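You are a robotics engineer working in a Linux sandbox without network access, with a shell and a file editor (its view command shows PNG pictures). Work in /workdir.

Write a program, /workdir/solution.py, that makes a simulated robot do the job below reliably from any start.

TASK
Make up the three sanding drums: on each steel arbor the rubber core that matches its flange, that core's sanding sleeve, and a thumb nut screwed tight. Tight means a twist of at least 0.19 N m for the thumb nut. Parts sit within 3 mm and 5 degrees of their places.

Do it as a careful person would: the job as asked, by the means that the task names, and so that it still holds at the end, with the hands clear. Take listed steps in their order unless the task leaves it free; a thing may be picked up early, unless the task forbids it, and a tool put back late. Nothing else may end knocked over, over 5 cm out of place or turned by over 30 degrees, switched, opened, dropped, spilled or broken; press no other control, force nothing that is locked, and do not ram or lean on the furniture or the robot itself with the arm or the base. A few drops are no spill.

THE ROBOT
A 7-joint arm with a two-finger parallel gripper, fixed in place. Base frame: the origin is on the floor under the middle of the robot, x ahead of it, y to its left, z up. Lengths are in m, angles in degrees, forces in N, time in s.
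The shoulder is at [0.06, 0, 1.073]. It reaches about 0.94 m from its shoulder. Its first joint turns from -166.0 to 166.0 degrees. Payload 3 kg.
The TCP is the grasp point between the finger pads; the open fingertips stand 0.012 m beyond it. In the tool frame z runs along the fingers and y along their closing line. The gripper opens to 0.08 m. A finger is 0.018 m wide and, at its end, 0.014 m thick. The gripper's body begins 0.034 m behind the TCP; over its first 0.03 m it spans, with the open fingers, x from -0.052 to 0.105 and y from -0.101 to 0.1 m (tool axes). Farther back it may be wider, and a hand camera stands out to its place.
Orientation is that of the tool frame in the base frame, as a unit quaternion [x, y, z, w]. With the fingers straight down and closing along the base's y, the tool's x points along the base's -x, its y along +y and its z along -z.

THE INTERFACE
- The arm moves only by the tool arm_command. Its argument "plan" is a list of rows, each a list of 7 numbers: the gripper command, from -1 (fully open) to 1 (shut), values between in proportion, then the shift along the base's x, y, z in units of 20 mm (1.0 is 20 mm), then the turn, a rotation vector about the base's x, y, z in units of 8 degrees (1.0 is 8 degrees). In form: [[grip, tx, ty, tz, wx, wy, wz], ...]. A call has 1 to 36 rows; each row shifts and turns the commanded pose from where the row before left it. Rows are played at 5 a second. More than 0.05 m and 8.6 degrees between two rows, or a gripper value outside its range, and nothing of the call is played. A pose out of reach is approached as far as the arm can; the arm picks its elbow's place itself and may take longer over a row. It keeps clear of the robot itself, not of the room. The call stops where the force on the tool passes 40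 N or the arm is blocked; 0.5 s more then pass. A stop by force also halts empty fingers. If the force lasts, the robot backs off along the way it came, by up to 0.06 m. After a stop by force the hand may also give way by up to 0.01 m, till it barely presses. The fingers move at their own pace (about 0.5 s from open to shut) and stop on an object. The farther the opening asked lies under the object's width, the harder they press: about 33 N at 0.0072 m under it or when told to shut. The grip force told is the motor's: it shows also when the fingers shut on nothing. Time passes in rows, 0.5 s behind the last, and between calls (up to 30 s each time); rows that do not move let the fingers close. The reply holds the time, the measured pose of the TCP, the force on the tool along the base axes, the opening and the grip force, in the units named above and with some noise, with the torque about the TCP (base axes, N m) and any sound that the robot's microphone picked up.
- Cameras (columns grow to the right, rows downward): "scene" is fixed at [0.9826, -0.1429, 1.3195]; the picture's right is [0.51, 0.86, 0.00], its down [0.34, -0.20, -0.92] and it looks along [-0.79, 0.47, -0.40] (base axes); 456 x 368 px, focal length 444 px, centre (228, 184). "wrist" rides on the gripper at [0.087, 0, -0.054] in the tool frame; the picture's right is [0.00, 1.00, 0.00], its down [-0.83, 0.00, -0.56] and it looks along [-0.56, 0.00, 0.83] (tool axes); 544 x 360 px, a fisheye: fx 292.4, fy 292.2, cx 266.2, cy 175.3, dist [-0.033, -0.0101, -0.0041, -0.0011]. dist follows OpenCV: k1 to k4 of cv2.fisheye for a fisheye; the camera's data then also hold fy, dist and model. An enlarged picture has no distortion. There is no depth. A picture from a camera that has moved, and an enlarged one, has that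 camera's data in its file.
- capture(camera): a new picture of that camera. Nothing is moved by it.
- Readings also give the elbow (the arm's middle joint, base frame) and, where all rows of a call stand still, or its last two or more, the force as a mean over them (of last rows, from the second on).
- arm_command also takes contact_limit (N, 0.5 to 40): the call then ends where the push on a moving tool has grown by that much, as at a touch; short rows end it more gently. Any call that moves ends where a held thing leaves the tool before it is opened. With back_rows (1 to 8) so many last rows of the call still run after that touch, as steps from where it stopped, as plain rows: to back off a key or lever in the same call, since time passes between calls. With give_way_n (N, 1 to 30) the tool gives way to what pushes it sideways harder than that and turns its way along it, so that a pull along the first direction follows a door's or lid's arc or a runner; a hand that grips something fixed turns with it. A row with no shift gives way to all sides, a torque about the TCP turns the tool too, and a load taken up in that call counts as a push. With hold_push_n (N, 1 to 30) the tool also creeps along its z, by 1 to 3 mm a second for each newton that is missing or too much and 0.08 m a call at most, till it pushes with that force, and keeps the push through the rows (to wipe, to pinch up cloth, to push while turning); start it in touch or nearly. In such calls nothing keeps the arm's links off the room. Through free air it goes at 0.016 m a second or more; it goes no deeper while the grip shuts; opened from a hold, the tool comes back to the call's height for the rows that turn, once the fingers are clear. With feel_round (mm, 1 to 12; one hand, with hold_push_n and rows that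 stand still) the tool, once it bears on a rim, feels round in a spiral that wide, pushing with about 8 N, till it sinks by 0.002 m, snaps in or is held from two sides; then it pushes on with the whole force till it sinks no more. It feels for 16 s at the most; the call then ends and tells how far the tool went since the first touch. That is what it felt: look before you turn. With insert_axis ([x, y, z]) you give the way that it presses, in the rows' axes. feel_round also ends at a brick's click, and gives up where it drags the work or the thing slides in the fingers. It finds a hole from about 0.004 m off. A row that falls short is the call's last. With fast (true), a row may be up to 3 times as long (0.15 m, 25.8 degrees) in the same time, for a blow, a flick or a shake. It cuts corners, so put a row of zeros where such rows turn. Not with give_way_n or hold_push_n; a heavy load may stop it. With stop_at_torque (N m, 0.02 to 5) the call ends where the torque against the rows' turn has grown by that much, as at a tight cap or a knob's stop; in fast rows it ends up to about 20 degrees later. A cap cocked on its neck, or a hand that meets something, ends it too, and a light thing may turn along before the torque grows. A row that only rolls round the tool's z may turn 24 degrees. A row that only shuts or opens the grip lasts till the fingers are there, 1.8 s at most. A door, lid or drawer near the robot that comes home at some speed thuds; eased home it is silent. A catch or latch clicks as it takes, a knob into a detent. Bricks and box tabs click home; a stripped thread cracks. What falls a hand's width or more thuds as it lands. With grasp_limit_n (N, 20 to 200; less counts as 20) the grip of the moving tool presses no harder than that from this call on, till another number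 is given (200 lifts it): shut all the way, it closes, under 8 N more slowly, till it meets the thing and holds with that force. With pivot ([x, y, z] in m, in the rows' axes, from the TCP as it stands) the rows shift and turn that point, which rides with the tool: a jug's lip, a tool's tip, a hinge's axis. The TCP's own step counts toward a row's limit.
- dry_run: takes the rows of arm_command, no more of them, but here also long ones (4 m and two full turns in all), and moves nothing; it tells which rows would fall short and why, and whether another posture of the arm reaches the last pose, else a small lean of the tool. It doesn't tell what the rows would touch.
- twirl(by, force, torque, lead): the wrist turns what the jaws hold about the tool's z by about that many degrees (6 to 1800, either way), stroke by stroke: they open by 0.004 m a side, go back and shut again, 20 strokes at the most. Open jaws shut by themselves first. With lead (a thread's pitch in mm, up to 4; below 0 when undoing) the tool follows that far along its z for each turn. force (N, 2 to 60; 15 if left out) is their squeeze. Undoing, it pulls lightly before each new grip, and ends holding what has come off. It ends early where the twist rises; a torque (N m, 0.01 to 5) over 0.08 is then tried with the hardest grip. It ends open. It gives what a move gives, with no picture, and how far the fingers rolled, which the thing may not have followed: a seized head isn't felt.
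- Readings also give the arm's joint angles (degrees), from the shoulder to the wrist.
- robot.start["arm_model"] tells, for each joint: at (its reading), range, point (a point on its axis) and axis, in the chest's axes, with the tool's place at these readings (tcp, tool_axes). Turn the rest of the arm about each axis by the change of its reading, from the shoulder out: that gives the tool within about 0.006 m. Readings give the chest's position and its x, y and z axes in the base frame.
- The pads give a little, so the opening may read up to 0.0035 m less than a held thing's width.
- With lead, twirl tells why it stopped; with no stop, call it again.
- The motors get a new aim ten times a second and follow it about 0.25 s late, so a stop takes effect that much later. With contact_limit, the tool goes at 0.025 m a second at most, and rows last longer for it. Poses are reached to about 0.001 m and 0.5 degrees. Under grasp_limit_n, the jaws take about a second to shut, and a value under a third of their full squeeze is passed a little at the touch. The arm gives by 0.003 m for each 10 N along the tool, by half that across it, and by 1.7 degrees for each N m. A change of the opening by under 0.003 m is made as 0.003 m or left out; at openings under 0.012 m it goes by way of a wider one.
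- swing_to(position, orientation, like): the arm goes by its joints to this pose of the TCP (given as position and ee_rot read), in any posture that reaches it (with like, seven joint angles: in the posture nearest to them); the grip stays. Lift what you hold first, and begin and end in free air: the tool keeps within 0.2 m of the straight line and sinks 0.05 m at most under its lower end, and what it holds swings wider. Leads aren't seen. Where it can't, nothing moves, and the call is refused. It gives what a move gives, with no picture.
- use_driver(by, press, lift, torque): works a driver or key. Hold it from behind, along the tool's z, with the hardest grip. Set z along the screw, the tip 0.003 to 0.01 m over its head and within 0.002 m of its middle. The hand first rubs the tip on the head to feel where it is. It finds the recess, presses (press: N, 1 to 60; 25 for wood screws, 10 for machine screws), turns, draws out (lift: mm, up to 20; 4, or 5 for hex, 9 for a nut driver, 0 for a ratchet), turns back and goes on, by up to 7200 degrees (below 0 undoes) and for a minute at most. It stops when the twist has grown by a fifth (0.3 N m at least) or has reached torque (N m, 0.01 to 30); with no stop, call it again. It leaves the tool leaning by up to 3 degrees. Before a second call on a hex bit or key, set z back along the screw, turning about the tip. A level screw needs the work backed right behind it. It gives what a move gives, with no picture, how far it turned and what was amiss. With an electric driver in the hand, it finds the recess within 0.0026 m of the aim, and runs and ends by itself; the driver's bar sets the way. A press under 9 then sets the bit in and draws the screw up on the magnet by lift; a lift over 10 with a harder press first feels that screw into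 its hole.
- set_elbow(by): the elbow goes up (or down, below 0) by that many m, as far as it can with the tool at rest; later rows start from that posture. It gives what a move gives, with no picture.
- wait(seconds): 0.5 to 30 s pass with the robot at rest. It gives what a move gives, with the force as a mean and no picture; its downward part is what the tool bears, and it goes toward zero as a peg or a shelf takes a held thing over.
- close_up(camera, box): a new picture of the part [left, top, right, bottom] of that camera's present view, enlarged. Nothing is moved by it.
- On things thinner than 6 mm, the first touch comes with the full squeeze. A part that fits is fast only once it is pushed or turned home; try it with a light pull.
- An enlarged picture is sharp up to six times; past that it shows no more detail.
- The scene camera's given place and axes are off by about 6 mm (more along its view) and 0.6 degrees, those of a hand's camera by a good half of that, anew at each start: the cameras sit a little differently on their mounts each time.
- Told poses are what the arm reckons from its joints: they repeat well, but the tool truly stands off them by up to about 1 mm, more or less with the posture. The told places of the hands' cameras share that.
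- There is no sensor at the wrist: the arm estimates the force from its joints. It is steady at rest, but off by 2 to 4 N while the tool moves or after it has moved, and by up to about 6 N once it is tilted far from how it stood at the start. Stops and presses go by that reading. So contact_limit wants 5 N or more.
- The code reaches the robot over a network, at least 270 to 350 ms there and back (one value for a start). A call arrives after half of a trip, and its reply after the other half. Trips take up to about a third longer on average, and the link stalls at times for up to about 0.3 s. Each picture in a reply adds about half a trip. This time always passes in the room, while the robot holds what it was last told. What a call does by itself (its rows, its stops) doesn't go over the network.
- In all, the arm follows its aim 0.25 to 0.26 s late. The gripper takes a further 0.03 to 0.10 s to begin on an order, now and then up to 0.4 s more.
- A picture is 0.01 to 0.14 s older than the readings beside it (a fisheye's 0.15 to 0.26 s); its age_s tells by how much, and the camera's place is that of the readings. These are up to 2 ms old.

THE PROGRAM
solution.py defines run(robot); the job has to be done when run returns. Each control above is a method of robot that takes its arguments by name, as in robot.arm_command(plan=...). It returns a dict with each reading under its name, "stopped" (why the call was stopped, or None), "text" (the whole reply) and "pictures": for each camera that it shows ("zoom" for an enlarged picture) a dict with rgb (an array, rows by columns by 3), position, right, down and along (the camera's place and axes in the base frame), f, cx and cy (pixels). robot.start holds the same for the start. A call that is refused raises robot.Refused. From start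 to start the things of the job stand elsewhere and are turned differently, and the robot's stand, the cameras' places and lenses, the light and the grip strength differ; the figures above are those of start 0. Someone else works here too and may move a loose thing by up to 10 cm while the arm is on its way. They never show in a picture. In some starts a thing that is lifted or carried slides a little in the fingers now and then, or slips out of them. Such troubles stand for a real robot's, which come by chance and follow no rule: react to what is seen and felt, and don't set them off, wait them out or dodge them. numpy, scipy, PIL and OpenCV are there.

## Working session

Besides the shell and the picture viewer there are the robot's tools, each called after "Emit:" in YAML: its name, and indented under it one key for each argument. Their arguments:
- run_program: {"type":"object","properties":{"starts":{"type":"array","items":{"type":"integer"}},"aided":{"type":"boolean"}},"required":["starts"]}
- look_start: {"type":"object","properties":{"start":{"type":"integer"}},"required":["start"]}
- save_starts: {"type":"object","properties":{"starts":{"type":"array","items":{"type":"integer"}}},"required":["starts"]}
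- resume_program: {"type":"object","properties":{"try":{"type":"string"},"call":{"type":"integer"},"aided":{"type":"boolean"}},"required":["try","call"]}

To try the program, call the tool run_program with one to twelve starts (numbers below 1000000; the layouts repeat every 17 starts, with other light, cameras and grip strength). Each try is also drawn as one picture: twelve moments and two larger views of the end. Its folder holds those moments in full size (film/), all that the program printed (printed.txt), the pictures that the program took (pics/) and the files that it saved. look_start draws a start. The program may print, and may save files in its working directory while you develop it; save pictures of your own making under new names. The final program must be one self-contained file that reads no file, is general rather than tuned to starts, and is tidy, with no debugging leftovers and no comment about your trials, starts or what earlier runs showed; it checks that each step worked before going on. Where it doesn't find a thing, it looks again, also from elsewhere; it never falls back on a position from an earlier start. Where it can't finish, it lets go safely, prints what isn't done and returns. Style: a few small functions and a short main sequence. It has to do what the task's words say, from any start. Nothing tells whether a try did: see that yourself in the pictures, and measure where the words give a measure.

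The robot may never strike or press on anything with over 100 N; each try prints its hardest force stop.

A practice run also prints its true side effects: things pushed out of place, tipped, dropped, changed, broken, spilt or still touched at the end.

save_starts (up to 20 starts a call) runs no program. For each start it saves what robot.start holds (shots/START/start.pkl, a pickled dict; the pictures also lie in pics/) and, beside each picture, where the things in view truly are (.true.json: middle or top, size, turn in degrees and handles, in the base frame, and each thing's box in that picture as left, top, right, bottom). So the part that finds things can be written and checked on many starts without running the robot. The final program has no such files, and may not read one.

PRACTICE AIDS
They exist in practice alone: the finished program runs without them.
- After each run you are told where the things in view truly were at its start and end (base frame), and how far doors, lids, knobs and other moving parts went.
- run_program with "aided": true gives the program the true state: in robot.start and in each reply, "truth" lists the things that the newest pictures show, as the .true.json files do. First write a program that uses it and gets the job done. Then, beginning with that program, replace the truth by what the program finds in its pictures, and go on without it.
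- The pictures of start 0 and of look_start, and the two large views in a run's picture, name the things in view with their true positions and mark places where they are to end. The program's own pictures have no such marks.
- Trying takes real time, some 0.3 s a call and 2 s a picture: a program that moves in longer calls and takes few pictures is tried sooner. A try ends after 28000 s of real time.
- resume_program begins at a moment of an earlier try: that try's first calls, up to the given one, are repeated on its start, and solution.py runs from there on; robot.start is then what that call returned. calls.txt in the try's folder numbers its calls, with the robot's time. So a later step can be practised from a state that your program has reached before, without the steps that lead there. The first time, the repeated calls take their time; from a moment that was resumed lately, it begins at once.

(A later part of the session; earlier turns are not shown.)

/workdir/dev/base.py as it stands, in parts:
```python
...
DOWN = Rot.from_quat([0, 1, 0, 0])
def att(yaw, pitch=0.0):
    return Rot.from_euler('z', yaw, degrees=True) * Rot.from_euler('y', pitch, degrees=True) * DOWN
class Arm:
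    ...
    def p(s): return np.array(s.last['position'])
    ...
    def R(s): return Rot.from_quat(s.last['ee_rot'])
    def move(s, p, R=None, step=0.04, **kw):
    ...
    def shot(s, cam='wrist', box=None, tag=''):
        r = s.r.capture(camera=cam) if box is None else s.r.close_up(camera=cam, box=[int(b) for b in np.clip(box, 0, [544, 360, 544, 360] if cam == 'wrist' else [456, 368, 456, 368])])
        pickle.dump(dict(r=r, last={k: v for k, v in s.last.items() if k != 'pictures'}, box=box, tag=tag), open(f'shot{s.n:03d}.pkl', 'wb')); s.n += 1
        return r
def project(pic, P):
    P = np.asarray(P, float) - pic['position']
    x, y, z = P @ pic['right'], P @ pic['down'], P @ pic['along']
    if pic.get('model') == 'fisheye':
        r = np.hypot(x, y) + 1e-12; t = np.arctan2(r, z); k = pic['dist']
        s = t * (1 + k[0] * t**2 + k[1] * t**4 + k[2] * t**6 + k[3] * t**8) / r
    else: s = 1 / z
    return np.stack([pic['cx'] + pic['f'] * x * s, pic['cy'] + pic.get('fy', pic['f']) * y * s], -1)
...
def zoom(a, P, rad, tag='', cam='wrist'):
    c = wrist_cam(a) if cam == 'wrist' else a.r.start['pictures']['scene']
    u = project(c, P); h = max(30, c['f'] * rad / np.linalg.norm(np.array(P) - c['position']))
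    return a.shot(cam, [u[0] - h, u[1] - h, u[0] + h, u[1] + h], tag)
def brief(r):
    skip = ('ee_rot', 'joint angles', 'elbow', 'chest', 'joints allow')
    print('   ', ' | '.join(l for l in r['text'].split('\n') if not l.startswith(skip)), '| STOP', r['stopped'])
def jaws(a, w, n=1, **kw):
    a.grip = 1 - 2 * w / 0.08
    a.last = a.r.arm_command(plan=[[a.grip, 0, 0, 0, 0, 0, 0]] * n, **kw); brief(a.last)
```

```bash
cd /workdir; d=$(ls -d runs/* | tail -1); grep -v '^move' $d/printed.txt
```

```text
    yaw 90.00 z 0.9508 tz -0.012 +- 0.004 [-0.21, -0.57, 1.17] 0.0409 0.0
    time: 275.1 | position: [0.6139, 0.0195, 0.9508] | contact_force: [-1.0, -0.8, 2.8] | mean force: [0.28, -0.51, 1.43] | wrist_torque: [-0.01, 0.14, -0.02] | grip_width: 0.0237 | finger_force: 37.1 | STOP None
    yaw 89.84 z 0.9508 tz -0.018 +- 0.007 [0.72, -0.64, 1.76] 0.0237 36.9
    yaw 75.30 z 0.9509 tz 0.142 +- 0.049 [1.82, 0.85, 1.97] 0.0237 37.6
[([0.614, 0.02, 0.942], -87.0)]
    yaw 60.00 z 0.9506 tz 0.092 +- 0.108 [0.54, -0.73, -0.01] 0.0242 36.7
[([0.614, 0.02, 0.942], -93.0)]
    yaw 44.92 z 0.9504 tz -0.088 +- 0.108 [-1.43, -1.44, 0.59] 0.0237 36.9
[([0.614, 0.02, 0.942], -93.0)]
    yaw 30.13 z 0.9506 tz 0.025 +- 0.085 [4.12, -0.36, 0.79] 0.0242 37.1
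[([0.614, 0.02, 0.942], -93.0)]
    yaw 14.70 z 0.9506 tz -0.165 +- 0.071 [1.31, 0.35, 0.89] 0.0237 36.8
[([0.614, 0.02, 0.942], -92.0)]
    yaw 0.11 z 0.9505 tz 0.087 +- 0.106 [-0.06, 0.07, -0.54] 0.0242 36.8
[([0.614, 0.02, 0.942], -92.0)]
    yaw -15.17 z 0.9506 tz -0.218 +- 0.100 [-0.25, 0.2, -0.88] 0.0237 37.4
[([0.614, 0.02, 0.942], -92.0)]
    yaw -30.13 z 0.9504 tz -0.038 +- 0.103 [-1.92, 0.6, 0.44] 0.0242 36.6
[([0.614, 0.02, 0.942], -94.0)]
    yaw -45.18 z 0.9504 tz -0.190 +- 0.098 [0.03, -1.72, 0.72] 0.0237 36.7
[([0.614, 0.02, 0.942], -93.0)]
    yaw -59.90 z 0.9502 tz 0.058 +- 0.064 [1.26, 0.02, -0.21] 0.0242 37.2
[([0.614, 0.02, 0.942], -94.0)]
    yaw -75.05 z 0.9502 tz -0.085 +- 0.028 [-0.4, -1.32, 0.05] 0.0237 37.6
[([0.614, 0.02, 0.942], -93.0)]
    yaw -90.00 z 0.9504 tz 0.020 +- 0.042 [-0.76, -0.35, 0.78] 0.0242 37.4
[([0.614, 0.02, 0.942], -93.0)]
    time: 404.6 | position: [0.614, 0.0194, 0.9506] | contact_force: [-0.5, -1.0, 0.8] | mean force: [-0.57, -0.53, 0.33] | wrist_torque: [0.01, -0.04, -0.08] | grip_width: 0.0503 | finger_force: 0.1 | STOP None
    yaw -90.00 z 0.9505 tz -0.080 +- 0.000 [-0.49, -0.66, 0.84] 0.0503 0.0
```

```bash
cd /workdir; python3 - <<'E'
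import pickle,glob
for f in sorted(glob.glob('runs/008_start11/shot*.pkl')):
    s=pickle.load(open(f,'rb'))
    print(s['last']['time'],[(t['centre'],t['yaw'],t['tilt']) for t in s['r']['truth'] if t['name']=='thumb nut' and t['centre'][2]>.9], [t for t in s['r']['truth'] if t['name']=='thumb nut' and t['centre'][2]>.9][0].keys() if f.endswith('20.pkl') else '')
E
```

```text
76.1 [([0.538, 0.094, 0.992], -65.0, 0)] 
79.8 [([0.615, 0.02, 0.954], -65.0, 0)] 
79.8 [([0.615, 0.02, 0.954], -65.0, 0)] 
83.7 [([0.614, 0.02, 0.949], -66.0, 0)] 
83.7 [([0.614, 0.02, 0.949], -66.0, 0)] 
112.6 [([0.614, 0.02, 0.948], -66.0, 0)] 
112.6 [([0.614, 0.02, 0.948], -66.0, 0)] 
142.1 [([0.614, 0.02, 0.947], -67.0, 0)] 
142.1 [([0.614, 0.02, 0.947], -67.0, 0)] 
171.8 [([0.614, 0.02, 0.946], -70.0, 0)] 
171.8 [([0.614, 0.02, 0.946], -70.0, 0)] 
201.2 [([0.614, 0.02, 0.944], -75.0, 0)] 
201.2 [([0.614, 0.02, 0.944], -75.0, 0)] 
230.6 [([0.614, 0.02, 0.943], -77.0, 0)] 
230.6 [([0.614, 0.02, 0.943], -77.0, 0)] 
260.1 [([0.614, 0.02, 0.942], -76.0, 0)] 
260.1 [([0.614, 0.02, 0.942], -76.0, 0)] 
293.6 [([0.614, 0.02, 0.942], -91.0, 0)] 
293.6 [([0.614, 0.02, 0.942], -91.0, 0)] 
320.9 [([0.614, 0.02, 0.942], -90.0, 0)] 
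320.9 [([0.614, 0.02, 0.942], -90.0, 0)] dict_keys(['name', 'centre', 'size', 'yaw', 'tilt', 'foot_top_z'])
326.3 [([0.614, 0.02, 0.942], -90.0, 0)] 
326.3 [([0.614, 0.02, 0.942], -90.0, 0)] 
```

View /workdir/runs/008_start11/film.png

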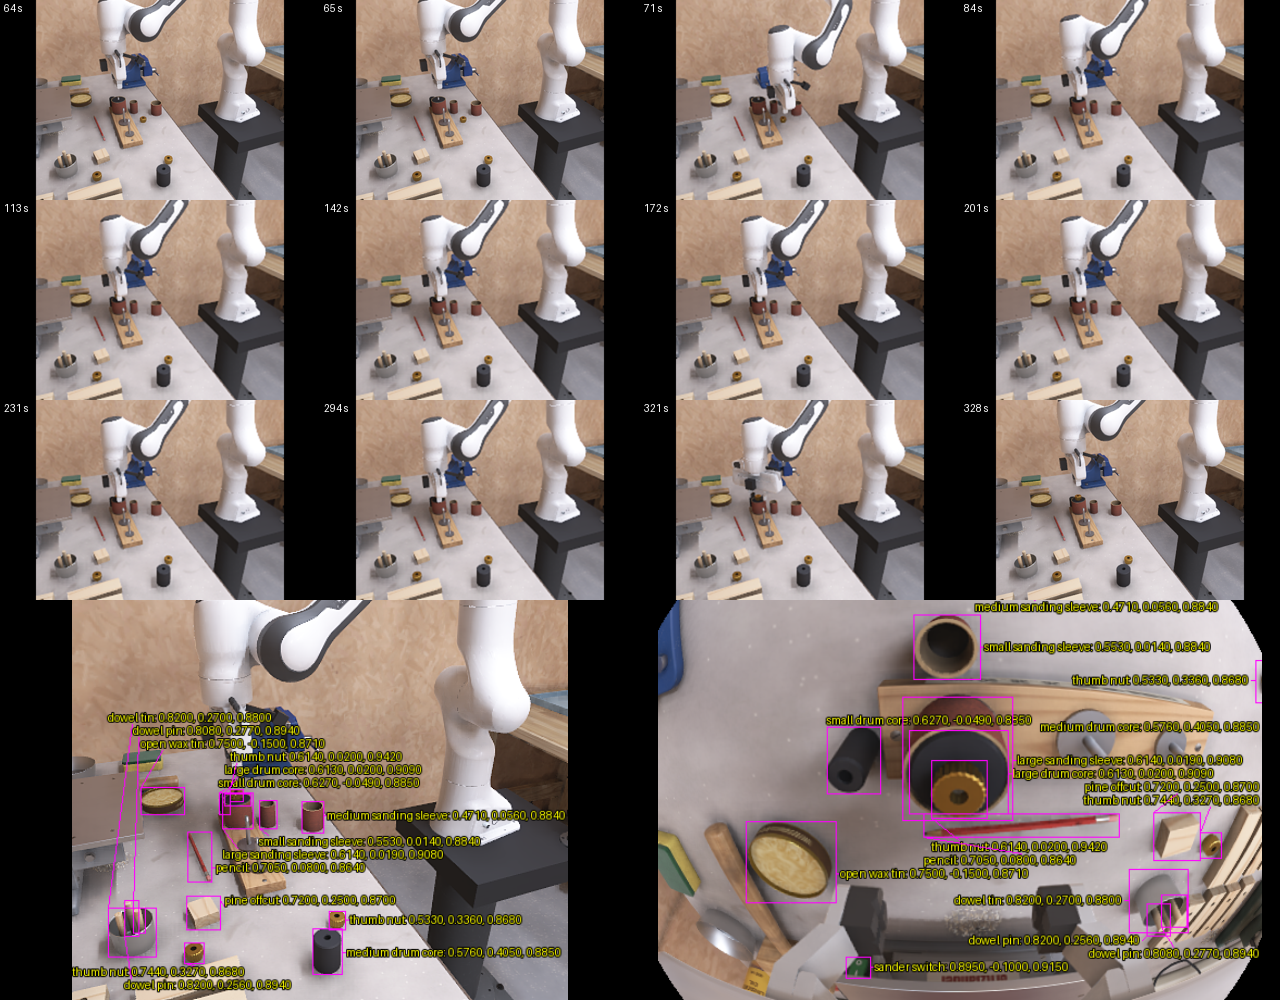

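```bash
cd /workdir; cat dev/base.py > solution.py; cat >> solution.py <<'E'
def run(robot):
    a = Arm(robot)
    def nut(): return [(t['yaw']) for t in robot.capture(camera='wrist')['truth'] if t['name'] == 'thumb nut' and t['centre'][2] > 0.9]
    def yaw(): return round((a.R * DOWN.inv()).as_rotvec(degrees=True)[2], 1)
    def turn(deg, step, **kw):
        y0 = yaw(); t0 = a.last['wrist_torque'][2]; n = int(abs(deg) / step)
        a.last = robot.arm_command(plan=[[a.grip, 0, 0, 0, 0, 0, deg / n / 8]] * n, **kw)
        print(deg, step, kw, 'yaw', y0, yaw(), 'tz', t0, a.last['wrist_torque'][2], a.last['grip_width'], a.last['finger_force'], a.last['stopped'], nut(), [l for l in a.last['text'].split('\n') if 'sound' in l or 'heard' in l])
    a.last = robot.wait(seconds=0.5); a.cp, a.cR = a.p, a.R
    a.grip = 0
    a.move(a.cp, att(160))
    for lim in (0.15, 0.2, 0.3, 0.4, 0.5, 0.7, 1.0):
        jaws(a, 0.036); jaws(a, 0, grasp_limit_n=200)
        turn(-30, 1, stop_at_torque=lim)
    jaws(a, 0.036); print(nut()); jaws(a, 0)
    for i in range(6): turn(-4, 2)
    for lim in (0.1, 0.2, 0.3, 0.4, 0.5):
        jaws(a, 0.036); jaws(a, 0, grasp_limit_n=200)
        turn(30, 1, stop_at_torque=lim)
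    jaws(a, 0.05)
E
```

```text
(no output)
```

Emit:
resume_program:
  try: "008_start11"
  call: 80
  aided: true

```text
start 11: the program ran to its end; ended at 375 s after 68 calls; force stops 0; side effects: none; picture: runs/010_start11/film.png
truly, at the start (base frame, m): small drum core middle [0.627, -0.049, 0.885], turned 57.0 degrees; small sanding sleeve middle [0.553, 0.014, 0.884], turned 13.0 degrees; medium drum core middle [0.576, 0.405, 0.885], turned 168.0 degrees; medium sanding sleeve middle [0.471, 0.056, 0.884], turned 170.0 degrees; large drum core middle [0.637, 0.279, 0.885], turned 124.0 degrees; large sanding sleeve middle [0.489, 0.195, 0.884], turned -178.0 degrees; thumb nut middle [0.533, 0.336, 0.868], turned 26.0 degrees; thumb nut middle [0.744, 0.327, 0.868], turned -157.0 degrees; thumb nut middle [0.538, 0.094, 0.868], turned -65.0 degrees; pencil middle [0.705, 0.08, 0.864], turned -85.0 degrees; vice jaw middle [0.434, -0.3, 0.93], slid to 0.0 (shut 0.0, open 0.08); open wax tin middle [0.75, -0.15, 0.871], turned -90.0 degrees; pine offcut middle [0.72, 0.25, 0.87], turned -80.0 degrees; vice screw bar middle [0.359, -0.3, 0.906], turned to 0.0 degrees (shut 0.0, open 200.0); sanding disc middle [0.926, 0.04, 0.99], turned to 0.0 degrees (shut 0.0, open 360.0)
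truly, at the end (base frame, m): small drum core middle [0.627, -0.049, 0.885], turned 57.0 degrees; small sanding sleeve middle [0.553, 0.014, 0.884], turned 13.0 degrees; medium drum core middle [0.576, 0.405, 0.885], turned 168.0 degrees; medium sanding sleeve middle [0.471, 0.056, 0.884], turned 170.0 degrees; large drum core middle [0.613, 0.02, 0.909], turned 124.0 degrees; large sanding sleeve middle [0.614, 0.019, 0.908], turned -178.0 degrees; thumb nut middle [0.533, 0.336, 0.868], turned 26.0 degrees; thumb nut middle [0.744, 0.327, 0.868], turned -157.0 degrees; thumb nut middle [0.614, 0.02, 0.942], turned -87.0 degrees; pencil middle [0.705, 0.08, 0.864], turned -85.0 degrees; open wax tin middle [0.75, -0.15, 0.871], turned -90.0 degrees; pine offcut middle [0.72, 0.25, 0.87], turned -80.0 degrees; sanding disc middle [0.926, 0.04, 0.99], turned to 0.0 degrees (shut 0.0, open 360.0); dowel pin middle [0.82, 0.256, 0.894], turned -90.0 degrees; dowel pin middle [0.808, 0.277, 0.894], turned -90.0 degrees; dowel tin middle [0.82, 0.27, 0.88], turned -90.0 degrees
truly, parts that move: vice jaw slides from 0 (shut) to 80 (open) mm: 0 at the start, 0 to 0 on the way, 0 at the end; vice screw bar turns from 0 (shut) to 200 (open) degrees: 0 at the start, 0 to 0 on the way, 0 at the end; sanding disc turns from 0 (shut) to 360 (open) degrees: 0 at the start, 0 to 0 on the way, 0 at the end; sander switch turns from -10 (shut) to 10 (open) degrees: -10 at the start, -10 to -10 on the way, -10 at the end
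position: [0.614, 0.0199, 0.9502] | contact_force: [-0.1, -0.2, 0.0] | mean force: [-0.13, 0.02, 0.05] | wrist_torque: [0.1, 0.18, -0.02] | grip_width: 0.0363 | finger_force: 0.1 | STOP None
    time: 345.0 | position: [0.614, 0.0199, 0.9502] | contact_force: [0.1, -0.4, 0.0] | mean force: [-0.13, 0.03, 0.13] | wrist_torque: [0.14, 0.24, -0.14] | grip_width: 0.0242 | finger_force: 36.9 | STOP None
30 1 {'stop_at_torque': 0.2} yaw 26.0 26.6 tz -0.14 0.2 0.0242 37.1 stopped in row 3: the torque grew by the amount asked; the commanded pose is now the measured one [-91.0] []
    time: 348.0 | position: [0.614, 0.0199, 0.9502] | contact_force: [-0.5, -0.8, 0.1] | mean force: [-0.34, -0.74, 0.21] | wrist_torque: [0.12, 0.12, -0.01] | grip_width: 0.0363 | finger_force: 0.1 | STOP None
    time: 349.4 | position: [0.614, 0.0199, 0.9501] | contact_force: [-0.4, -0.8, 0.2] | mean force: [-0.36, -0.72, 0.26] | wrist_torque: [-0.09, 0.04, -0.14] | grip_width: 0.0242 | finger_force: 37.0 | STOP None
30 1 {'stop_at_torque': 0.3} yaw 26.2 46.9 tz -0.14 -0.09 0.0237 37.5 stopped in row 22: the torque grew by the amount asked; the commanded pose is now the measured one [-90.0] []
    time: 358.7 | position: [0.6138, 0.0198, 0.9501] | contact_force: [-0.4, -0.1, 1.1] | mean force: [-0.52, -0.13, 1.08] | wrist_torque: [-0.05, 0.05, -0.1] | grip_width: 0.0357 | finger_force: 0.2 | STOP None
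    time: 359.9 | position: [0.6138, 0.0198, 0.9501] | contact_force: [-2.0, 0.0, 3.5] | mean force: [-0.42, -0.12, 1.58] | wrist_torque: [0.04, 0.09, -0.03] | grip_width: 0.0237 | finger_force: 37.0 | STOP None
30 1 {'stop_at_torque': 0.4} yaw 46.8 48.3 tz -0.03 -0.09 0.0237 37.2 stopped in row 3: the torque grew by the amount asked; the commanded pose is now the measured one [-89.0] []
    time: 363.5 | position: [0.6138, 0.0198, 0.95] | contact_force: [0.0, -0.8, 0.3] | mean force: [-0.12, -0.78, 0.24] | wrist_torque: [0.05, -0.05, -0.13] | grip_width: 0.0357 | finger_force: 0.1 | STOP None
    time: 365.3 | position: [0.6138, 0.0198, 0.95] | contact_force: [-1.6, -0.5, 2.6] | mean force: [-0.17, -0.78, 0.51] | wrist_torque: [0.09, -0.03, -0.07] | grip_width: 0.0237 | finger_force: 36.9 | STOP None
30 1 {'stop_at_torque': 0.5} yaw 48.2 77.7 tz -0.07 -0.11 0.0237 37.5 None [-87.0] []
    time: 374.9 | position: [0.6138, 0.02, 0.95] | contact_force: [-0.5, 0.8, 0.2] | mean force: [-0.34, 0.58, 0.25] | wrist_torque: [-0.09, -0.05, 0.02] | grip_width: 0.0497 | finger_force: 0.0 | STOP None
```

```bash
cd /workdir; d=$(ls -d runs/* | tail -1); grep -v '^move' $d/printed.txt | grep -v '^    time'
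```

```text
-30 1 {'stop_at_torque': 0.15} yaw 159.8 159.0 tz 0.04 -0.06 0.0241 36.7 stopped in row 3: the torque grew by the amount asked; the commanded pose is now the measured one [-76.0] []
-30 1 {'stop_at_torque': 0.2} yaw 159.3 141.5 tz 0.09 0.06 0.0237 36.8 stopped in row 19: the torque grew by the amount asked; the commanded pose is now the measured one [-82.0] []
-30 1 {'stop_at_torque': 0.3} yaw 141.6 141.0 tz 0.14 -0.1 0.0237 36.9 stopped in row 3: the torque grew by the amount asked; the commanded pose is now the measured one [-82.0] []
-30 1 {'stop_at_torque': 0.4} yaw 141.2 139.8 tz -0.03 0.07 0.0237 37.2 stopped in row 3: the torque grew by the amount asked; the commanded pose is now the measured one [-83.0] []
-30 1 {'stop_at_torque': 0.5} yaw 139.9 110.0 tz 0.11 0.08 0.0237 36.7 None [-87.0] []
-30 1 {'stop_at_torque': 0.7} yaw 110.0 80.1 tz -0.04 0.05 0.0237 37.1 None [-89.0] []
-30 1 {'stop_at_torque': 1.0} yaw 80.1 49.9 tz -0.02 0.16 0.0238 37.3 None [-90.0] []
[-90.0]
-4 2 {} yaw 49.7 46.3 tz 0.04 0.2 0.0237 36.9 None [-90.0] []
-4 2 {} yaw 46.3 42.5 tz 0.2 0.18 0.0237 37.4 None [-90.0] []
-4 2 {} yaw 42.5 38.7 tz 0.18 0.3 0.0238 36.9 None [-90.0] []
-4 2 {} yaw 38.7 34.4 tz 0.3 0.3 0.0241 37.2 None [-91.0] []
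-4 2 {} yaw 34.4 30.4 tz 0.3 0.23 0.0242 36.6 None [-91.0] []
-4 2 {} yaw 30.4 26.2 tz 0.23 0.19 0.0242 37.4 None [-91.0] []
30 1 {'stop_at_torque': 0.1} yaw 26.0 26.2 tz -0.03 0.11 0.0242 37.1 stopped in row 2: the torque grew by the amount asked; the commanded pose is now the measured one [-91.0] []
30 1 {'stop_at_torque': 0.2} yaw 26.0 26.6 tz -0.14 0.2 0.0242 37.1 stopped in row 3: the torque grew by the amount asked; the commanded pose is now the measured one [-91.0] []
30 1 {'stop_at_torque': 0.3} yaw 26.2 46.9 tz -0.14 -0.09 0.0237 37.5 stopped in row 22: the torque grew by the amount asked; the commanded pose is now the measured one [-90.0] []
30 1 {'stop_at_torque': 0.4} yaw 46.8 48.3 tz -0.03 -0.09 0.0237 37.2 stopped in row 3: the torque grew by the amount asked; the commanded pose is now the measured one [-89.0] []
30 1 {'stop_at_torque': 0.5} yaw 48.2 77.7 tz -0.07 -0.11 0.0237 37.5 None [-87.0] []
```

```bash
cd /workdir; cat dev/base.py > solution.py; cat >> solution.py <<'E'
def run(robot):
    a = Arm(robot)
    def nut(): return [(t['yaw']) for t in robot.capture(camera='wrist')['truth'] if t['name'] == 'thumb nut' and t['centre'][2] > 0.9]
    def yaw(): return round((a.R * DOWN.inv()).as_rotvec(degrees=True)[2], 1)
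    def cmd(rows, **kw):
        a.last = robot.arm_command(plan=rows, **kw); return a.last['wrist_torque'][2]
    def turn(deg, n):
        t0 = cmd([[1, 0, 0, 0, 0, 0, 0]], grasp_limit_n=200)
        t1 = cmd([[1, 0, 0, 0, 0, 0, deg / n / 8]] * n); y1 = yaw(); w = a.last['grip_width']; txt = a.last['text']
        t2 = cmd([[0.1, 0, 0, 0, 0, 0, 0]])
        print(deg, n, 'yaw', y1, yaw(), 'tz', t0, t1, t2, 'twist %.2f' % (t1 - t2), w, nut(), [l for l in txt.split('\n') if 'sound' in l or 'heard' in l])
    a.last = robot.wait(seconds=0.5); a.cp, a.cR = a.p, a.R
    a.grip = 0
    a.move(a.cp, att(170))
    for i in range(10): turn(-4, 1)
    for deg, n in [(-8, 1), (-8, 1), (-15, 2), (-15, 2), (-20, 1), (-20, 1), (-40, 2), (-40, 2), (-40, 5)]: turn(deg, n)
    a.last = robot.twirl(by=360, force=15, torque=0.6, lead=1.25); brief(a.last); print(nut())
    jaws(a, 0.05)
E
```

```text
(no output)
```

Emit:
resume_program:
  try: "008_start11"
  call: 80
  aided: true

```text
start 11: the program ran to its end; ended at 396 s after 83 calls; force stops 0; side effects: none; picture: runs/011_start11/film.png
truly, at the start (base frame, m): small drum core middle [0.627, -0.049, 0.885], turned 57.0 degrees; small sanding sleeve middle [0.553, 0.014, 0.884], turned 13.0 degrees; medium drum core middle [0.576, 0.405, 0.885], turned 168.0 degrees; medium sanding sleeve middle [0.471, 0.056, 0.884], turned 170.0 degrees; large drum core middle [0.637, 0.279, 0.885], turned 124.0 degrees; large sanding sleeve middle [0.489, 0.195, 0.884], turned -178.0 degrees; thumb nut middle [0.533, 0.336, 0.868], turned 26.0 degrees; thumb nut middle [0.744, 0.327, 0.868], turned -157.0 degrees; thumb nut middle [0.538, 0.094, 0.868], turned -65.0 degrees; pencil middle [0.705, 0.08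, 0.864], turned -85.0 degrees; vice jaw middle [0.434, -0.3, 0.93], slid to 0.0 (shut 0.0, open 0.08); open wax tin middle [0.75, -0.15, 0.871], turned -90.0 degrees; pine offcut middle [0.72, 0.25, 0.87], turned -80.0 degrees; vice screw bar middle [0.359, -0.3, 0.906], turned to 0.0 degrees (shut 0.0, open 200.0); sanding disc middle [0.926, 0.04, 0.99], turned to 0.0 degrees (shut 0.0, open 360.0)
truly, at the end (base frame, m): small drum core middle [0.627, -0.049, 0.885], turned 57.0 degrees; small sanding sleeve middle [0.553, 0.014, 0.884], turned 13.0 degrees; medium drum core middle [0.576, 0.405, 0.885], turned 168.0 degrees; medium sanding sleeve middle [0.471, 0.056, 0.884], turned 170.0 degrees; large drum core middle [0.613, 0.02, 0.909], turned 124.0 degrees; large sanding sleeve middle [0.614, 0.019, 0.908], turned -178.0 degrees; thumb nut middle [0.533, 0.336, 0.868], turned 26.0 degrees; thumb nut middle [0.744, 0.327, 0.868], turned -157.0 degrees; thumb nut middle [0.614, 0.02, 0.942], turned -118.0 degrees; pencil middle [0.705, 0.08, 0.864], turned -85.0 degrees; open wax tin middle [0.75, -0.15, 0.871], turned -90.0 degrees; pine offcut middle [0.72, 0.25, 0.87], turned -80.0 degrees; sander switch middle [0.895, -0.1, 0.915], turned to -10.0 degrees (shut -10.0, open 10.0); dowel pin middle [0.82, 0.256, 0.894], turned -90.0 degrees; dowel pin middle [0.808, 0.277, 0.894], turned -90.0 degrees; dowel tin middle [0.82, 0.27, 0.88], turned -90.0 degrees
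truly, parts that move: vice jaw slides from 0 (shut) to 80 (open) mm: 0 at the start, 0 to 0 on the way, 0 at the end; vice screw bar turns from 0 (shut) to 200 (open) degrees: 0 at the start, 0 to 0 on the way, 0 at the end; sanding disc turns from 0 (shut) to 360 (open) degrees: 0 at the start, 0 to 0 on the way, 0 at the end; sander switch turns from -10 (shut) to 10 (open) degrees: -10 at the start, -10 to -10 on the way, -10 at the end
move [0.6136 0.0195 0.9507] -> [0.6136, 0.0195, 0.9509] roterr [ 0.08 -0.35 -0.13] t 267.7 None F [-1.1, -0.6, 1.0] w 0.0409 0.1 []
-4 1 yaw 166.6 166.0 tz 0.02 0.24 0.04 twist 0.20 0.0241 [-79.0] []
-4 1 yaw 162.8 162.2 tz 0.06 0.23 0.05 twist 0.18 0.0242 [-81.0] []
-4 1 yaw 158.4 157.9 tz 0.07 0.27 0.0 twist 0.27 0.0242 [-83.0] []
-4 1 yaw 154.6 154.0 tz -0.11 0.07 -0.06 twist 0.13 0.0242 [-83.0] []
-4 1 yaw 150.3 150.2 tz -0.09 0.11 -0.04 twist 0.15 0.0241 [-83.0] []
-4 1 yaw 146.2 146.0 tz -0.02 -0.05 -0.08 twist 0.03 0.0238 [-83.0] []
-4 1 yaw 142.5 141.9 tz -0.09 0.25 0.08 twist 0.17 0.0237 [-83.0] []
-4 1 yaw 138.6 137.9 tz 0.05 0.34 0.1 twist 0.24 0.0237 [-84.0] []
-4 1 yaw 134.5 134.4 tz 0.12 0.36 0.14 twist 0.22 0.0238 [-86.0] []
-4 1 yaw 130.6 129.8 tz 0.16 0.43 0.14 twist 0.29 0.0239 [-87.0] []
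-8 1 yaw 122.4 122.4 tz 0.06 0.3 0.1 twist 0.20 0.0244 [-88.0] []
-8 1 yaw 114.4 113.9 tz 0.16 0.09 0.03 twist 0.06 0.0239 [-88.0] []
-15 2 yaw 99.7 99.0 tz 0.04 0.35 0.03 twist 0.32 0.0239 [-88.0] []
-15 2 yaw 84.0 84.0 tz 0.09 0.06 0.01 twist 0.05 0.0241 [-89.0] []
-20 1 yaw 64.3 64.3 tz 0.03 0.13 0.02 twist 0.11 0.0242 [-91.0] []
-20 1 yaw 44.0 44.0 tz 0.1 -0.14 0.01 twist -0.15 0.0238 [-93.0] []
-40 2 yaw 3.9 4.0 tz 0.07 0.01 0.02 twist -0.01 0.0238 [-101.0] []
-40 2 yaw -35.6 -36.3 tz 0.16 0.34 -0.01 twist 0.35 0.0241 [-101.0] []
-40 5 yaw -75.9 -75.9 tz 0.06 0.04 -0.01 twist 0.05 0.0242 [-102.0] []
    time: 393.4 | position: [0.614, 0.0197, 0.9504] | contact_force: [0.5, -0.8, 0.5] | mean force: [0.42, -0.9, 0.46] | wrist_torque: [0.09, 0.05, 0.07] | grip_width: 0.0382 | finger_force: 0.0 | fingers rolled: 231.0 | strokes: 5 | stopped: the twist at the wrist rose to the torque asked for | STOP the twist at the wrist rose to the torque asked for
[-118.0]
    time: 395.6 | position: [0.614, 0.0197, 0.9503] | contact_force: [0.6, -0.9, 0.6] | mean force: [0.46, -0.83, 0.45] | wrist_torque: [0.09, 0.06, 0.07] | grip_width: 0.0503 | finger_force: 0.1 | STOP None
```

```bash
cd /workdir; python3 - <<'E'
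import pickle,numpy as np,json
for s in range(17):
    d=pickle.load(open(f'shots/{s}/start.pkl','rb')); p=d['pictures']['scene']
    T=np.array([t['centre'] for t in json.load(open(f'shots/{s}/pics/000_scene.true.json'))['things'] if any(k in t['name'] for k in('core','sleeve','nut'))])
    ray=p['along']+p['down']*0.42*p['cy']/p['f']; P=p['position']+ray*(0.86-p['position'][2])/ray[2]
    f=lambda P:(round(np.degrees(np.arctan2(P[1],P[0]-.06))),round(np.hypot(P[1],P[0]-.06),2))
    print(s,f(P),f(T.mean(0)),len(T),'start',f(d['position']),'az',min(f(t)[0] for t in T),max(f(t)[0] for t in T),'r',min(f(t)[1] for t in T),max(f(t)[1] for t in T))
E
cat dev/base.py > solution.py; cat >> solution.py <<'E'
def run(robot):
    a = Arm(robot)
    sc = robot.start['pictures']['scene']
    P = np.array([0.48, 0.0, 1.10]); d = P - sc['position']; az = np.degrees(np.arctan2(d[1], d[0]))
    for yaw, w in ((az - 90, 0.08), (az, 0.08), (az, 0.04)):
        a.move(P, att(yaw)); jaws(a, w); a.last = robot.wait(seconds=0.5)
        zoom(a, P + [0, 0, 0.06], 0.125, cam='scene'); zoom(a, P + [0, 0, 0.025], 0.06, cam='scene'); a.shot()
    for plan in ([[-1, 5, 0, -5, 0, 0, 0]], [[-1, 5, 0, -5, 0, 0, 0], [-1, 20, 0, 0, 0, 0, 0]], [[-1, 0, 0, 0, 0, 0, 20]]):
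        print(robot.dry_run(plan=plan))
E
```

```text
0 (34, np.float64(0.38)) (34, np.float64(0.46)) 9 start (85, np.float64(0.41)) az -2 51 r 0.32 0.67
1 (12, np.float64(0.43)) (19, np.float64(0.52)) 9 start (-12, np.float64(0.39)) az -4 46 r 0.42 0.65
2 (36, np.float64(0.64)) (29, np.float64(0.59)) 9 start (44, np.float64(0.45)) az 14 46 r 0.45 0.85
3 (23, np.float64(0.49)) (24, np.float64(0.51)) 9 start (-20, np.float64(0.4)) az -6 49 r 0.37 0.66
4 (22, np.float64(0.53)) (32, np.float64(0.56)) 9 start (50, np.float64(0.47)) az 5 47 r 0.41 0.77
5 (34, np.float64(0.38)) (17, np.float64(0.42)) 9 start (15, np.float64(0.32)) az -12 43 r 0.32 0.69
6 (12, np.float64(0.55)) (22, np.float64(0.43)) 9 start (52, np.float64(0.44)) az -10 49 r 0.32 0.61
7 (-80, np.float64(0.5)) (-79, np.float64(0.57)) 9 start (-118, np.float64(0.48)) az -104 -60 r 0.47 0.77
8 (19, np.float64(0.34)) (32, np.float64(0.42)) 9 start (72, np.float64(0.45)) az -11 55 r 0.33 0.61
9 (46, np.float64(0.45)) (38, np.float64(0.44)) 9 start (54, np.float64(0.46)) az 7 55 r 0.3 0.67
10 (71, np.float64(0.64)) (76, np.float64(0.52)) 9 start (78, np.float64(0.39)) az 53 95 r 0.38 0.78
11 (26, np.float64(0.5)) (20, np.float64(0.55)) 9 start (2, np.float64(0.45)) az -5 38 r 0.41 0.76
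12 (82, np.float64(0.48)) (65, np.float64(0.49)) 9 start (107, np.float64(0.5)) az 37 93 r 0.38 0.68
13 (20, np.float64(0.67)) (27, np.float64(0.63)) 9 start (1, np.float64(0.45)) az 6 40 r 0.49 0.81
14 (-7, np.float64(0.36)) (-27, np.float64(0.41)) 9 start (20, np.float64(0.46)) az -62 0 r 0.35 0.57
15 (37, np.float64(0.46)) (32, np.float64(0.55)) 9 start (59, np.float64(0.37)) az 4 48 r 0.42 0.68
16 (32, np.float64(0.41)) (24, np.float64(0.52)) 9 start (63, np.float64(0.5)) az -1 42 r 0.43 0.72
```

Emit:
run_program:
  starts: [5]

```text
start 5: the program ran to its end; ended at 20 s after 21 calls; force stops 0; side effects: none; picture: runs/012_start5/film.png
truly, at the start (base frame, m): small drum core middle [0.44, 0.119, 0.885], turned -71.0 degrees; small sanding sleeve middle [0.383, 0.128, 0.884], turned 16.0 degrees; medium drum core middle [0.487, 0.398, 0.885], turned 55.0 degrees; medium sanding sleeve middle [0.371, -0.068, 0.884], turned -98.0 degrees; large drum core middle [0.451, 0.232, 0.885], turned 174.0 degrees; large sanding sleeve middle [0.448, -0.064, 0.884], turned 168.0 degrees; thumb nut middle [0.415, 0.065, 0.868], turned 155.0 degrees; thumb nut middle [0.657, 0.351, 0.868], turned -167.0 degrees; thumb nut middle [0.513, -0.027, 0.868], turned 162.0 degrees; pencil middle [0.605, 0.13, 0.864], turned -85.0 degrees; vice jaw middle [0.334, -0.25, 0.93], slid to 0.0 (shut 0.0, open 0.08); vice screw bar middle [0.259, -0.25, 0.906], turned to 0.0 degrees (shut 0.0, open 200.0); pine offcut middle [0.62, 0.3, 0.87], turned -80.0 degrees; open wax tin middle [0.65, -0.1, 0.871], turned -90.0 degrees
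truly, at the end (base frame, m): small drum core middle [0.44, 0.119, 0.885], turned -71.0 degrees; small sanding sleeve middle [0.383, 0.128, 0.884], turned 16.0 degrees; medium drum core middle [0.487, 0.398, 0.885], turned 55.0 degrees; medium sanding sleeve middle [0.371, -0.068, 0.884], turned -98.0 degrees; large drum core middle [0.451, 0.232, 0.885], turned 174.0 degrees; large sanding sleeve middle [0.448, -0.064, 0.884], turned 168.0 degrees; thumb nut middle [0.415, 0.065, 0.868], turned 155.0 degrees; thumb nut middle [0.657, 0.351, 0.868], turned -167.0 degrees; thumb nut middle [0.513, -0.027, 0.868], turned 162.0 degrees; pencil middle [0.605, 0.13, 0.864], turned -85.0 degrees; open wax tin middle [0.65, -0.1, 0.871], turned -90.0 degrees; vice jaw middle [0.334, -0.25, 0.93], slid to 0.0 (shut 0.0, open 0.08); sander switch middle [0.795, -0.05, 0.915], turned to -10.0 degrees (shut -10.0, open 10.0); sanding disc middle [0.826, 0.09, 0.99], turned to 0.0 degrees (shut 0.0, open 360.0); vice screw bar middle [0.259, -0.25, 0.906], turned to 0.0 degrees (shut 0.0, open 200.0); pine offcut middle [0.62, 0.3, 0.87], turned -80.0 degrees
truly, parts that move: vice jaw slides from 0 (shut) to 80 (open) mm: 0 at the start, 0 to 0 on the way, 0 at the end; vice screw bar turns from 0 (shut) to 200 (open) degrees: 0 at the start, 0 to 0 on the way, 0 at the end; sanding disc turns from 0 (shut) to 360 (open) degrees: 0 at the start, 0 to 0 on the way, 0 at the end; sander switch turns from -10 (shut) to 10 (open) degrees: -10 at the start, -10 to -10 on the way, -10 at the end
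move [0.48 0.   1.1 ] -> [0.4799, -0.0006, 1.1001] roterr [ 0.02 -0.11 -0.07] t 1.6 None F [-0.4, 2.2, -0.8] w 0.0801 0.0 []
    time: 2.7 | position: [0.4799, -0.0004, 1.1005] | contact_force: [-0.5, 1.7, -0.3] | mean force: [-0.36, 1.69, -0.15] | wrist_torque: [-0.19, -0.12, 0.11] | grip_width: 0.0801 | finger_force: 0.0 | STOP None
move [0.48 0.   1.1 ] -> [0.4799, -0.0, 1.1001] roterr [ 0.09 -0.06 -0.26] t 9.2 None F [-1.7, 2.0, -0.8] w 0.0801 0.1 []
    time: 10.3 | position: [0.4799, 0.0001, 1.1003] | contact_force: [-1.7, 2.2, -0.6] | mean force: [-1.59, 2.1, -0.62] | wrist_torque: [-0.19, -0.16, 0.07] | grip_width: 0.0801 | finger_force: 0.1 | STOP None
move [0.48 0.   1.1 ] -> [0.4799, 0.0001, 1.1003] roterr [ 0.09 -0.06 -0.1 ] t 14.4 None F [-1.5, 2.0, -0.4] w 0.0801 0.0 []
    time: 15.7 | position: [0.4799, 0.0001, 1.1003] | contact_force: [-1.4, 2.1, -0.6] | mean force: [-1.47, 1.99, -0.59] | wrist_torque: [-0.19, -0.13, 0.06] | grip_width: 0.04 | finger_force: 0.1 | STOP None
{'stopped': None, 'text': 'every row is in reach', 'every row is in reach': '', 'pictures': {}}
{'stopped': None, 'text': 'would fall short: row 2 (row 2: the arm is stretched; short by 0.125 m and 0.0 degrees; no clear posture reaches the last pose from here)', 'would fall short': 'row 2 (row 2: the arm is stretched; short by 0.125 m and 0.0 degrees; no clear posture reaches the last pose from here)', 'pictures': {}}
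{'stopped': None, 'text': 'would fall short: row 1 (row 1: joint 2, 7 at its end (1 is at the shoulder); short by 0.001 m and 4.0 degrees; another posture of the arm reaches the last pose)', 'would fall short': 'row 1 (row 1: joint 2, 7 at its end (1 is at the shoulder); short by 0.001 m and 4.0 degrees; another posture of the arm reaches the last pose)', 'pictures': {}}
```

```bash
cd /workdir; cat > /tmp/h.py <<'E'
import sys,glob; sys.path.insert(0,'dev')
from base import *
d=sorted(glob.glob('runs/*'))[-1]
S=[pickle.load(open(f,'rb')) for f in sorted(glob.glob(d+'/shot*.pkl'))]
out=[]
for s,ax in ((S[0],0),(S[6],1)):
    pic=s['r']['pictures']['zoom'];R=Rot.from_quat(s['last']['ee_rot']).as_matrix()
    k=3.2
    u,v=np.meshgrid(np.arange(-130*k,130*k)/k/1000,np.arange(-170*k,30*k)/k/1000)
    U=project(pic,s['last']['position']+u[...,None]*R[:,ax]+v[...,None]*R[:,2]).astype(np.float32)
    im=cv2.remap(pic['rgb'][...,::-1],U[...,0],U[...,1],cv2.INTER_CUBIC)
    g=im.copy()
    for x in range(-130,130,10): cv2.line(g,(int((x+130)*k),0),(int((x+130)*k),999),(255,0,0) if x%50 else (0,0,255),1)
    for z in range(-170,30,10): cv2.line(g,(0,int((z+170)*k)),(999,int((z+170)*k)),(255,0,0) if z%50 else (0,0,255),1)
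    out.append(cv2.addWeighted(im,.7,g,.3,0))
cv2.imwrite('/tmp/m.png',np.hstack(out))
E
python3 /tmp/h.py
```

```text
(no output)
```

View /tmp/m.png

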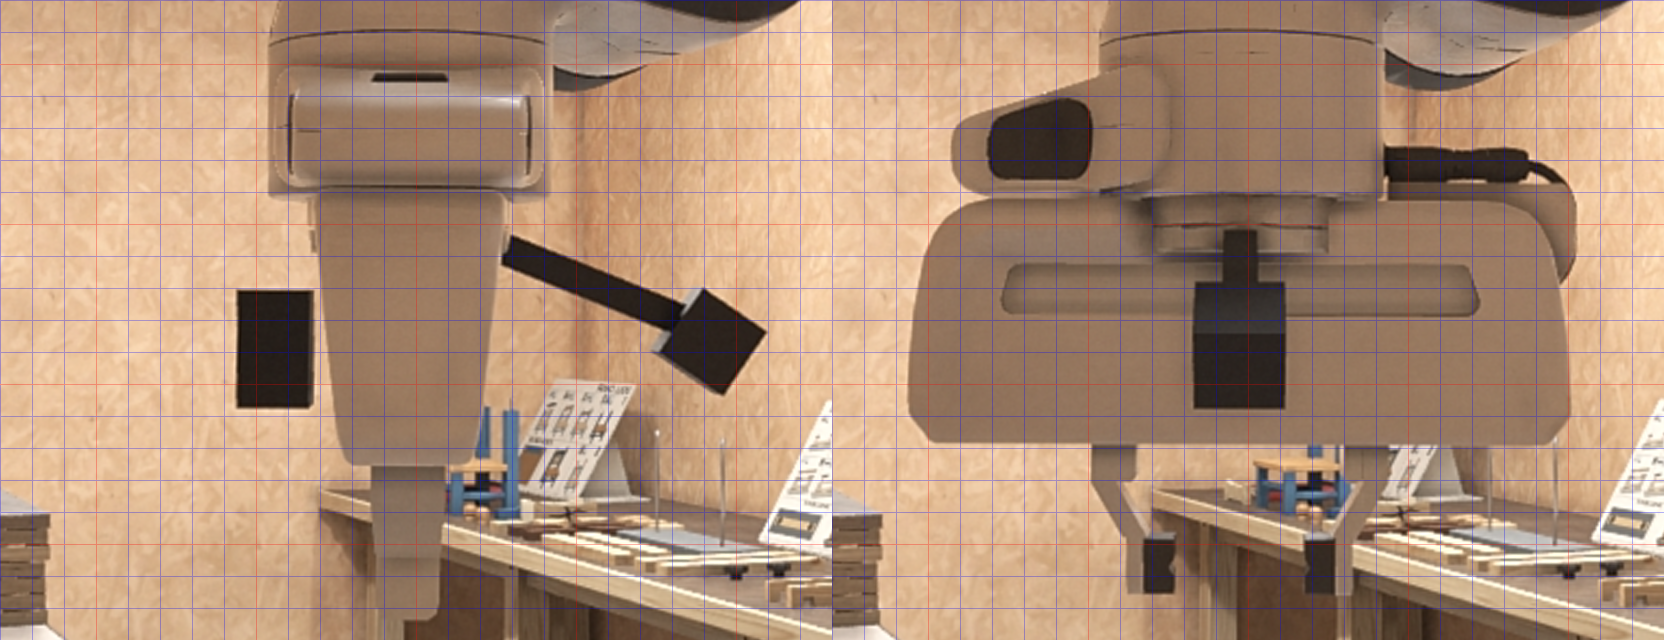

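```bash
cd /workdir; cat > dev/p1.py <<'E'
"""Makes up three sanding drums: core, sleeve and thumb nut on each arbor of the rack."""
from dataclasses import dataclass, replace
from itertools import product

import cv2
import numpy as np
from scipy import ndimage
from scipy.optimize import least_squares
from scipy.spatial.transform import Rotation

UP = np.array([0.0, 0.0, 1.0])
SHOULDER = np.array([0.06, 0.0, 1.073])
USUAL_BENCH = 0.86
FLANGE_TOP = 0.024
FLANGE_RADII = (0.016, 0.022, 0.028)
FLANGE_SHIFTS = (-0.0885, -0.0115, 0.0765)
BOARD = (0.125, 0.032)
OPEN = 0.08


class Trouble(Exception):
    """A step did not go as planned."""


def heading(angle):
    angle = np.radians(angle)
    return np.stack([np.cos(angle), np.sin(angle), np.zeros_like(angle)], -1)


def polar(point):
    x, y, _ = point - SHOULDER
    return np.degrees(np.arctan2(y, x)), np.hypot(x, y)


def at_height(point, z):
    return np.array([point[0], point[1], z])


def around_robot(bearing, distance, z):
    return at_height(SHOULDER + distance * heading(bearing), z)


def attitude(yaw, lean):
    return Rotation.from_euler("ZY", [yaw, 180 + lean], degrees=True)


def floor_grid(middle, half, step):
    ticks = np.arange(-half, half + step / 2, step)
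    x, y = np.meshgrid(ticks, ticks)
    return middle + np.stack([x, y, 0 * x], -1)


class View:
    def __init__(self, picture, tcp, mount):
        self.picture, self.tcp, self.mount = picture, tcp, mount
        self.told_axes = np.array([picture[k] for k in ("right", "down", "along")])
        self.logs = np.log(cv2.GaussianBlur(picture["rgb"].astype(np.float32), (0, 0), 0.8) + 12)

    @property
    def eye(self):
        return self.tcp + self.mount[:3] @ self.told_axes

    @property
    def axes(self):
        return cv2.Rodrigues(self.mount[3:])[0] @ self.told_axes

    def project(self, points):
        lens = self.picture
        x, y, z = np.moveaxis((points - self.eye) @ self.axes.T, -1, 0)
        if "dist" in lens:
            off_axis = np.hypot(x, y) + 1e-12
            angle = np.arctan2(off_axis, z)
            scale = angle * np.polyval([*lens["dist"][::-1], 1], angle ** 2) / off_axis
        else:
            scale = 1 / np.maximum(z, 1e-3)
        return np.stack([lens["cx"] + lens["f"] * x * scale,
                         lens["cy"] + lens.get("fy", lens["f"]) * y * scale], -1) - 0.5


def sample(image, pixels):
    return cv2.remap(image, pixels.astype(np.float32), None, cv2.INTER_LINEAR, borderValue=(np.nan,) * 4)


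class Hand:
    def __init__(self, robot):
        self.robot, self.now, self.opening = robot, robot.start, OPEN
        picture = robot.start["pictures"]["wrist"]
        offset = picture["position"] - self.place
        self.mount = np.array([picture[k] @ offset for k in ("right", "down", "along")] + [0, 0, 0])

    @property
    def place(self):
        return np.array(self.now["position"])

    @property
    def turn(self):
        return Rotation.from_quat(self.now["ee_rot"])

    @property
    def angles(self):
        across, closing, forward = self.turn.as_matrix().T
        lowest = polar(self.place)[0] - 135
        yaw = np.degrees(np.arctan2(-closing[0], closing[1]))
        return (yaw - lowest) % 360 + lowest, np.degrees(np.arctan2(across[2], -forward[2]))

    def play(self, steps, **options):
        grip = 1 - 2 * self.opening / OPEN
        rows = [[grip, *map(float, np.divide(step, [0.02] * 3 + [8] * 3))] for step in steps]
        for first in range(0, len(rows), 36):
            self.now = self.robot.arm_command(plan=rows[first:first + 36], **options)
            if self.now["stopped"]:
                return self.now["stopped"]

    def steps_to(self, place, angles, pace):
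        start = np.array([*polar(self.place), self.place[2], *self.angles])
        end = np.array([*polar(place), place[2], *angles])
        bearing, out, rise, yaw, lean = end - start
        length = np.linalg.norm([np.radians(bearing) * max(start[1], end[1]), out, rise])
        count = int(max(length / pace, np.hypot(yaw, lean) / 7.5)) + 1
        steps, here, turn = [], self.place, self.turn
        for point in np.linspace(start, end, count + 1)[1:]:
            there, turned = around_robot(*point[:3]), attitude(*point[3:])
            steps.append([*(there - here), *(turned * turn.inv()).as_rotvec(degrees=True)])
            here, turn = there, turned
        return steps

    def move(self, place, angles, pace=0.04):
        stop = self.play(self.steps_to(place, angles, pace))
        if stop:
            raise Trouble(stop)

    def rest(self):
        self.now = self.robot.wait(seconds=0.5)

    def look(self):
        self.rest()
        return View(self.robot.capture(camera="wrist")["pictures"]["wrist"], self.place, self.mount)

    def zoom(self, point, radius):
        first = self.robot.start
        lens = dict(first["pictures"]["wrist"])
        for axis in ("right", "down", "along"):
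            lens[axis] = (self.turn * Rotation.from_quat(first["ee_rot"]).inv()).apply(lens[axis])
        wide = View(lens, self.place, self.mount)
        half = max(45, lens["f"] * radius / np.linalg.norm(point - wide.eye))
        size = np.array(lens["rgb"].shape[1::-1])
        middle = np.clip(wide.project(point), 0, size)
        box = np.clip([middle - half, middle + half], 0, size).astype(int).ravel().tolist()
        return View(self.robot.close_up(camera="wrist", box=box)["pictures"]["zoom"], self.place, self.mount)


def spot_rack(view):
    step = 0.003
    grid = floor_grid(at_height(view.tcp, USUAL_BENCH + FLANGE_TOP), 0.48, step)
    warmth = sample(view.logs[..., 0] - view.logs[..., 2], view.project(grid))
    warmth = np.nan_to_num(warmth, nan=np.nanmedian(warmth))
    patch = floor_grid(np.zeros(3), 0.135, step)
    best = (0, None)
    for angle in range(0, 360, 3):
        along, across = abs(patch @ heading(angle)), abs(patch @ heading(angle + 90))
        wood = (along < BOARD[0]) & (across < BOARD[1])
        flanges = np.outer(FLANGE_SHIFTS, heading(angle))
        for flange, radius in zip(flanges, FLANGE_RADII):
            wood &= np.linalg.norm(patch - flange, axis=-1) > radius
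        near = (along < BOARD[0] + 0.008) & (across < BOARD[1] + 0.008)
        match = cv2.matchTemplate(warmth, np.float32(wood), cv2.TM_CCOEFF_NORMED, mask=np.float32(near))
        _, score, _, (column, row) = cv2.minMaxLoc(np.where(abs(match) < 1, match, 0))
        if score > best[0]:
            best = score, grid[row + len(patch) // 2, column + len(patch) // 2] + flanges
    return best
E
cat > dev/t1.py <<'E'
import sys,pickle,time; sys.path.insert(0,'dev')
from p1 import *
class R: pass
ims=[]
for s in range(17):
    r=R(); r.start=pickle.load(open(f'shots/{s}/start.pkl','rb')); h=Hand(r)
    v=View(r.start['pictures']['wrist'],h.place,h.mount); t=time.time(); sc,F=spot_rack(v); print(s,round(sc,2),F[1],time.time()-t)
s=pickle.load(open('runs/005_start11/shot011.pkl','rb'))
r.start=pickle.load(open(f'shots/11/start.pkl','rb')); h=Hand(r); h.mount[:3]+=[-.0013,0,.002]
v=View(s['r']['pictures']['wrist'],np.array(s['last']['position']),h.mount)
g=floor_grid(np.array([0.614,0.096,0.88]),0.15,0.0003)
im=sample(v.picture['rgb'][...,::-1].copy(),v.project(g)).transpose(1,0,2)[330:670].copy()
for x in range(0,1001,100): cv2.line(im,(x,0),(x,999),(255,0,0),1)
for y in (70,170,270): cv2.line(im,(0,y),(999,y),(255,0,0),1)
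cv2.imwrite('/tmp/m.png',im)
E
python3 dev/t1.py
```

```text
0 0.4 [0.24359814 0.50728424 0.884     ] 1.2631464004516602
1 0.67 [0.6049 0.1578 0.884 ] 1.2328462600708008
2 0.7 [0.6605 0.3084 0.884 ] 1.2318634986877441
3 0.67 [0.5616 0.1694 0.884 ] 1.1892352104187012
4 0.71 [0.6191 0.2588 0.884 ] 1.1237308979034424
5 0.76 [0.5065 0.1586 0.884 ] 1.1406233310699463
6 0.72 [0.5155 0.1525 0.884 ] 1.1083557605743408
7 0.68 [ 0.1065 -0.6135  0.884 ] 1.0989630222320557
8 0.71 [0.4564 0.1661 0.884 ] 1.0734219551086426
9 0.77 [0.461  0.2597 0.884 ] 1.1211326122283936
10 0.79 [0.24856827 0.55043173 0.884     ] 1.1966125965118408
11 0.78 [0.6101 0.1109 0.884 ] 1.186903476715088
12 0.48 [0.26474617 0.524505   0.884     ] 1.141646146774292
13 0.77 [0.6576 0.257  0.884 ] 1.133331060409546
14 0.45 [ 0.52665383 -0.193595    0.884     ] 1.1224133968353271
15 0.54 [0.5946 0.2575 0.884 ] 1.1659226417541504
16 0.49 [0.6032 0.2191 0.884 ] 1.1971163749694824
```

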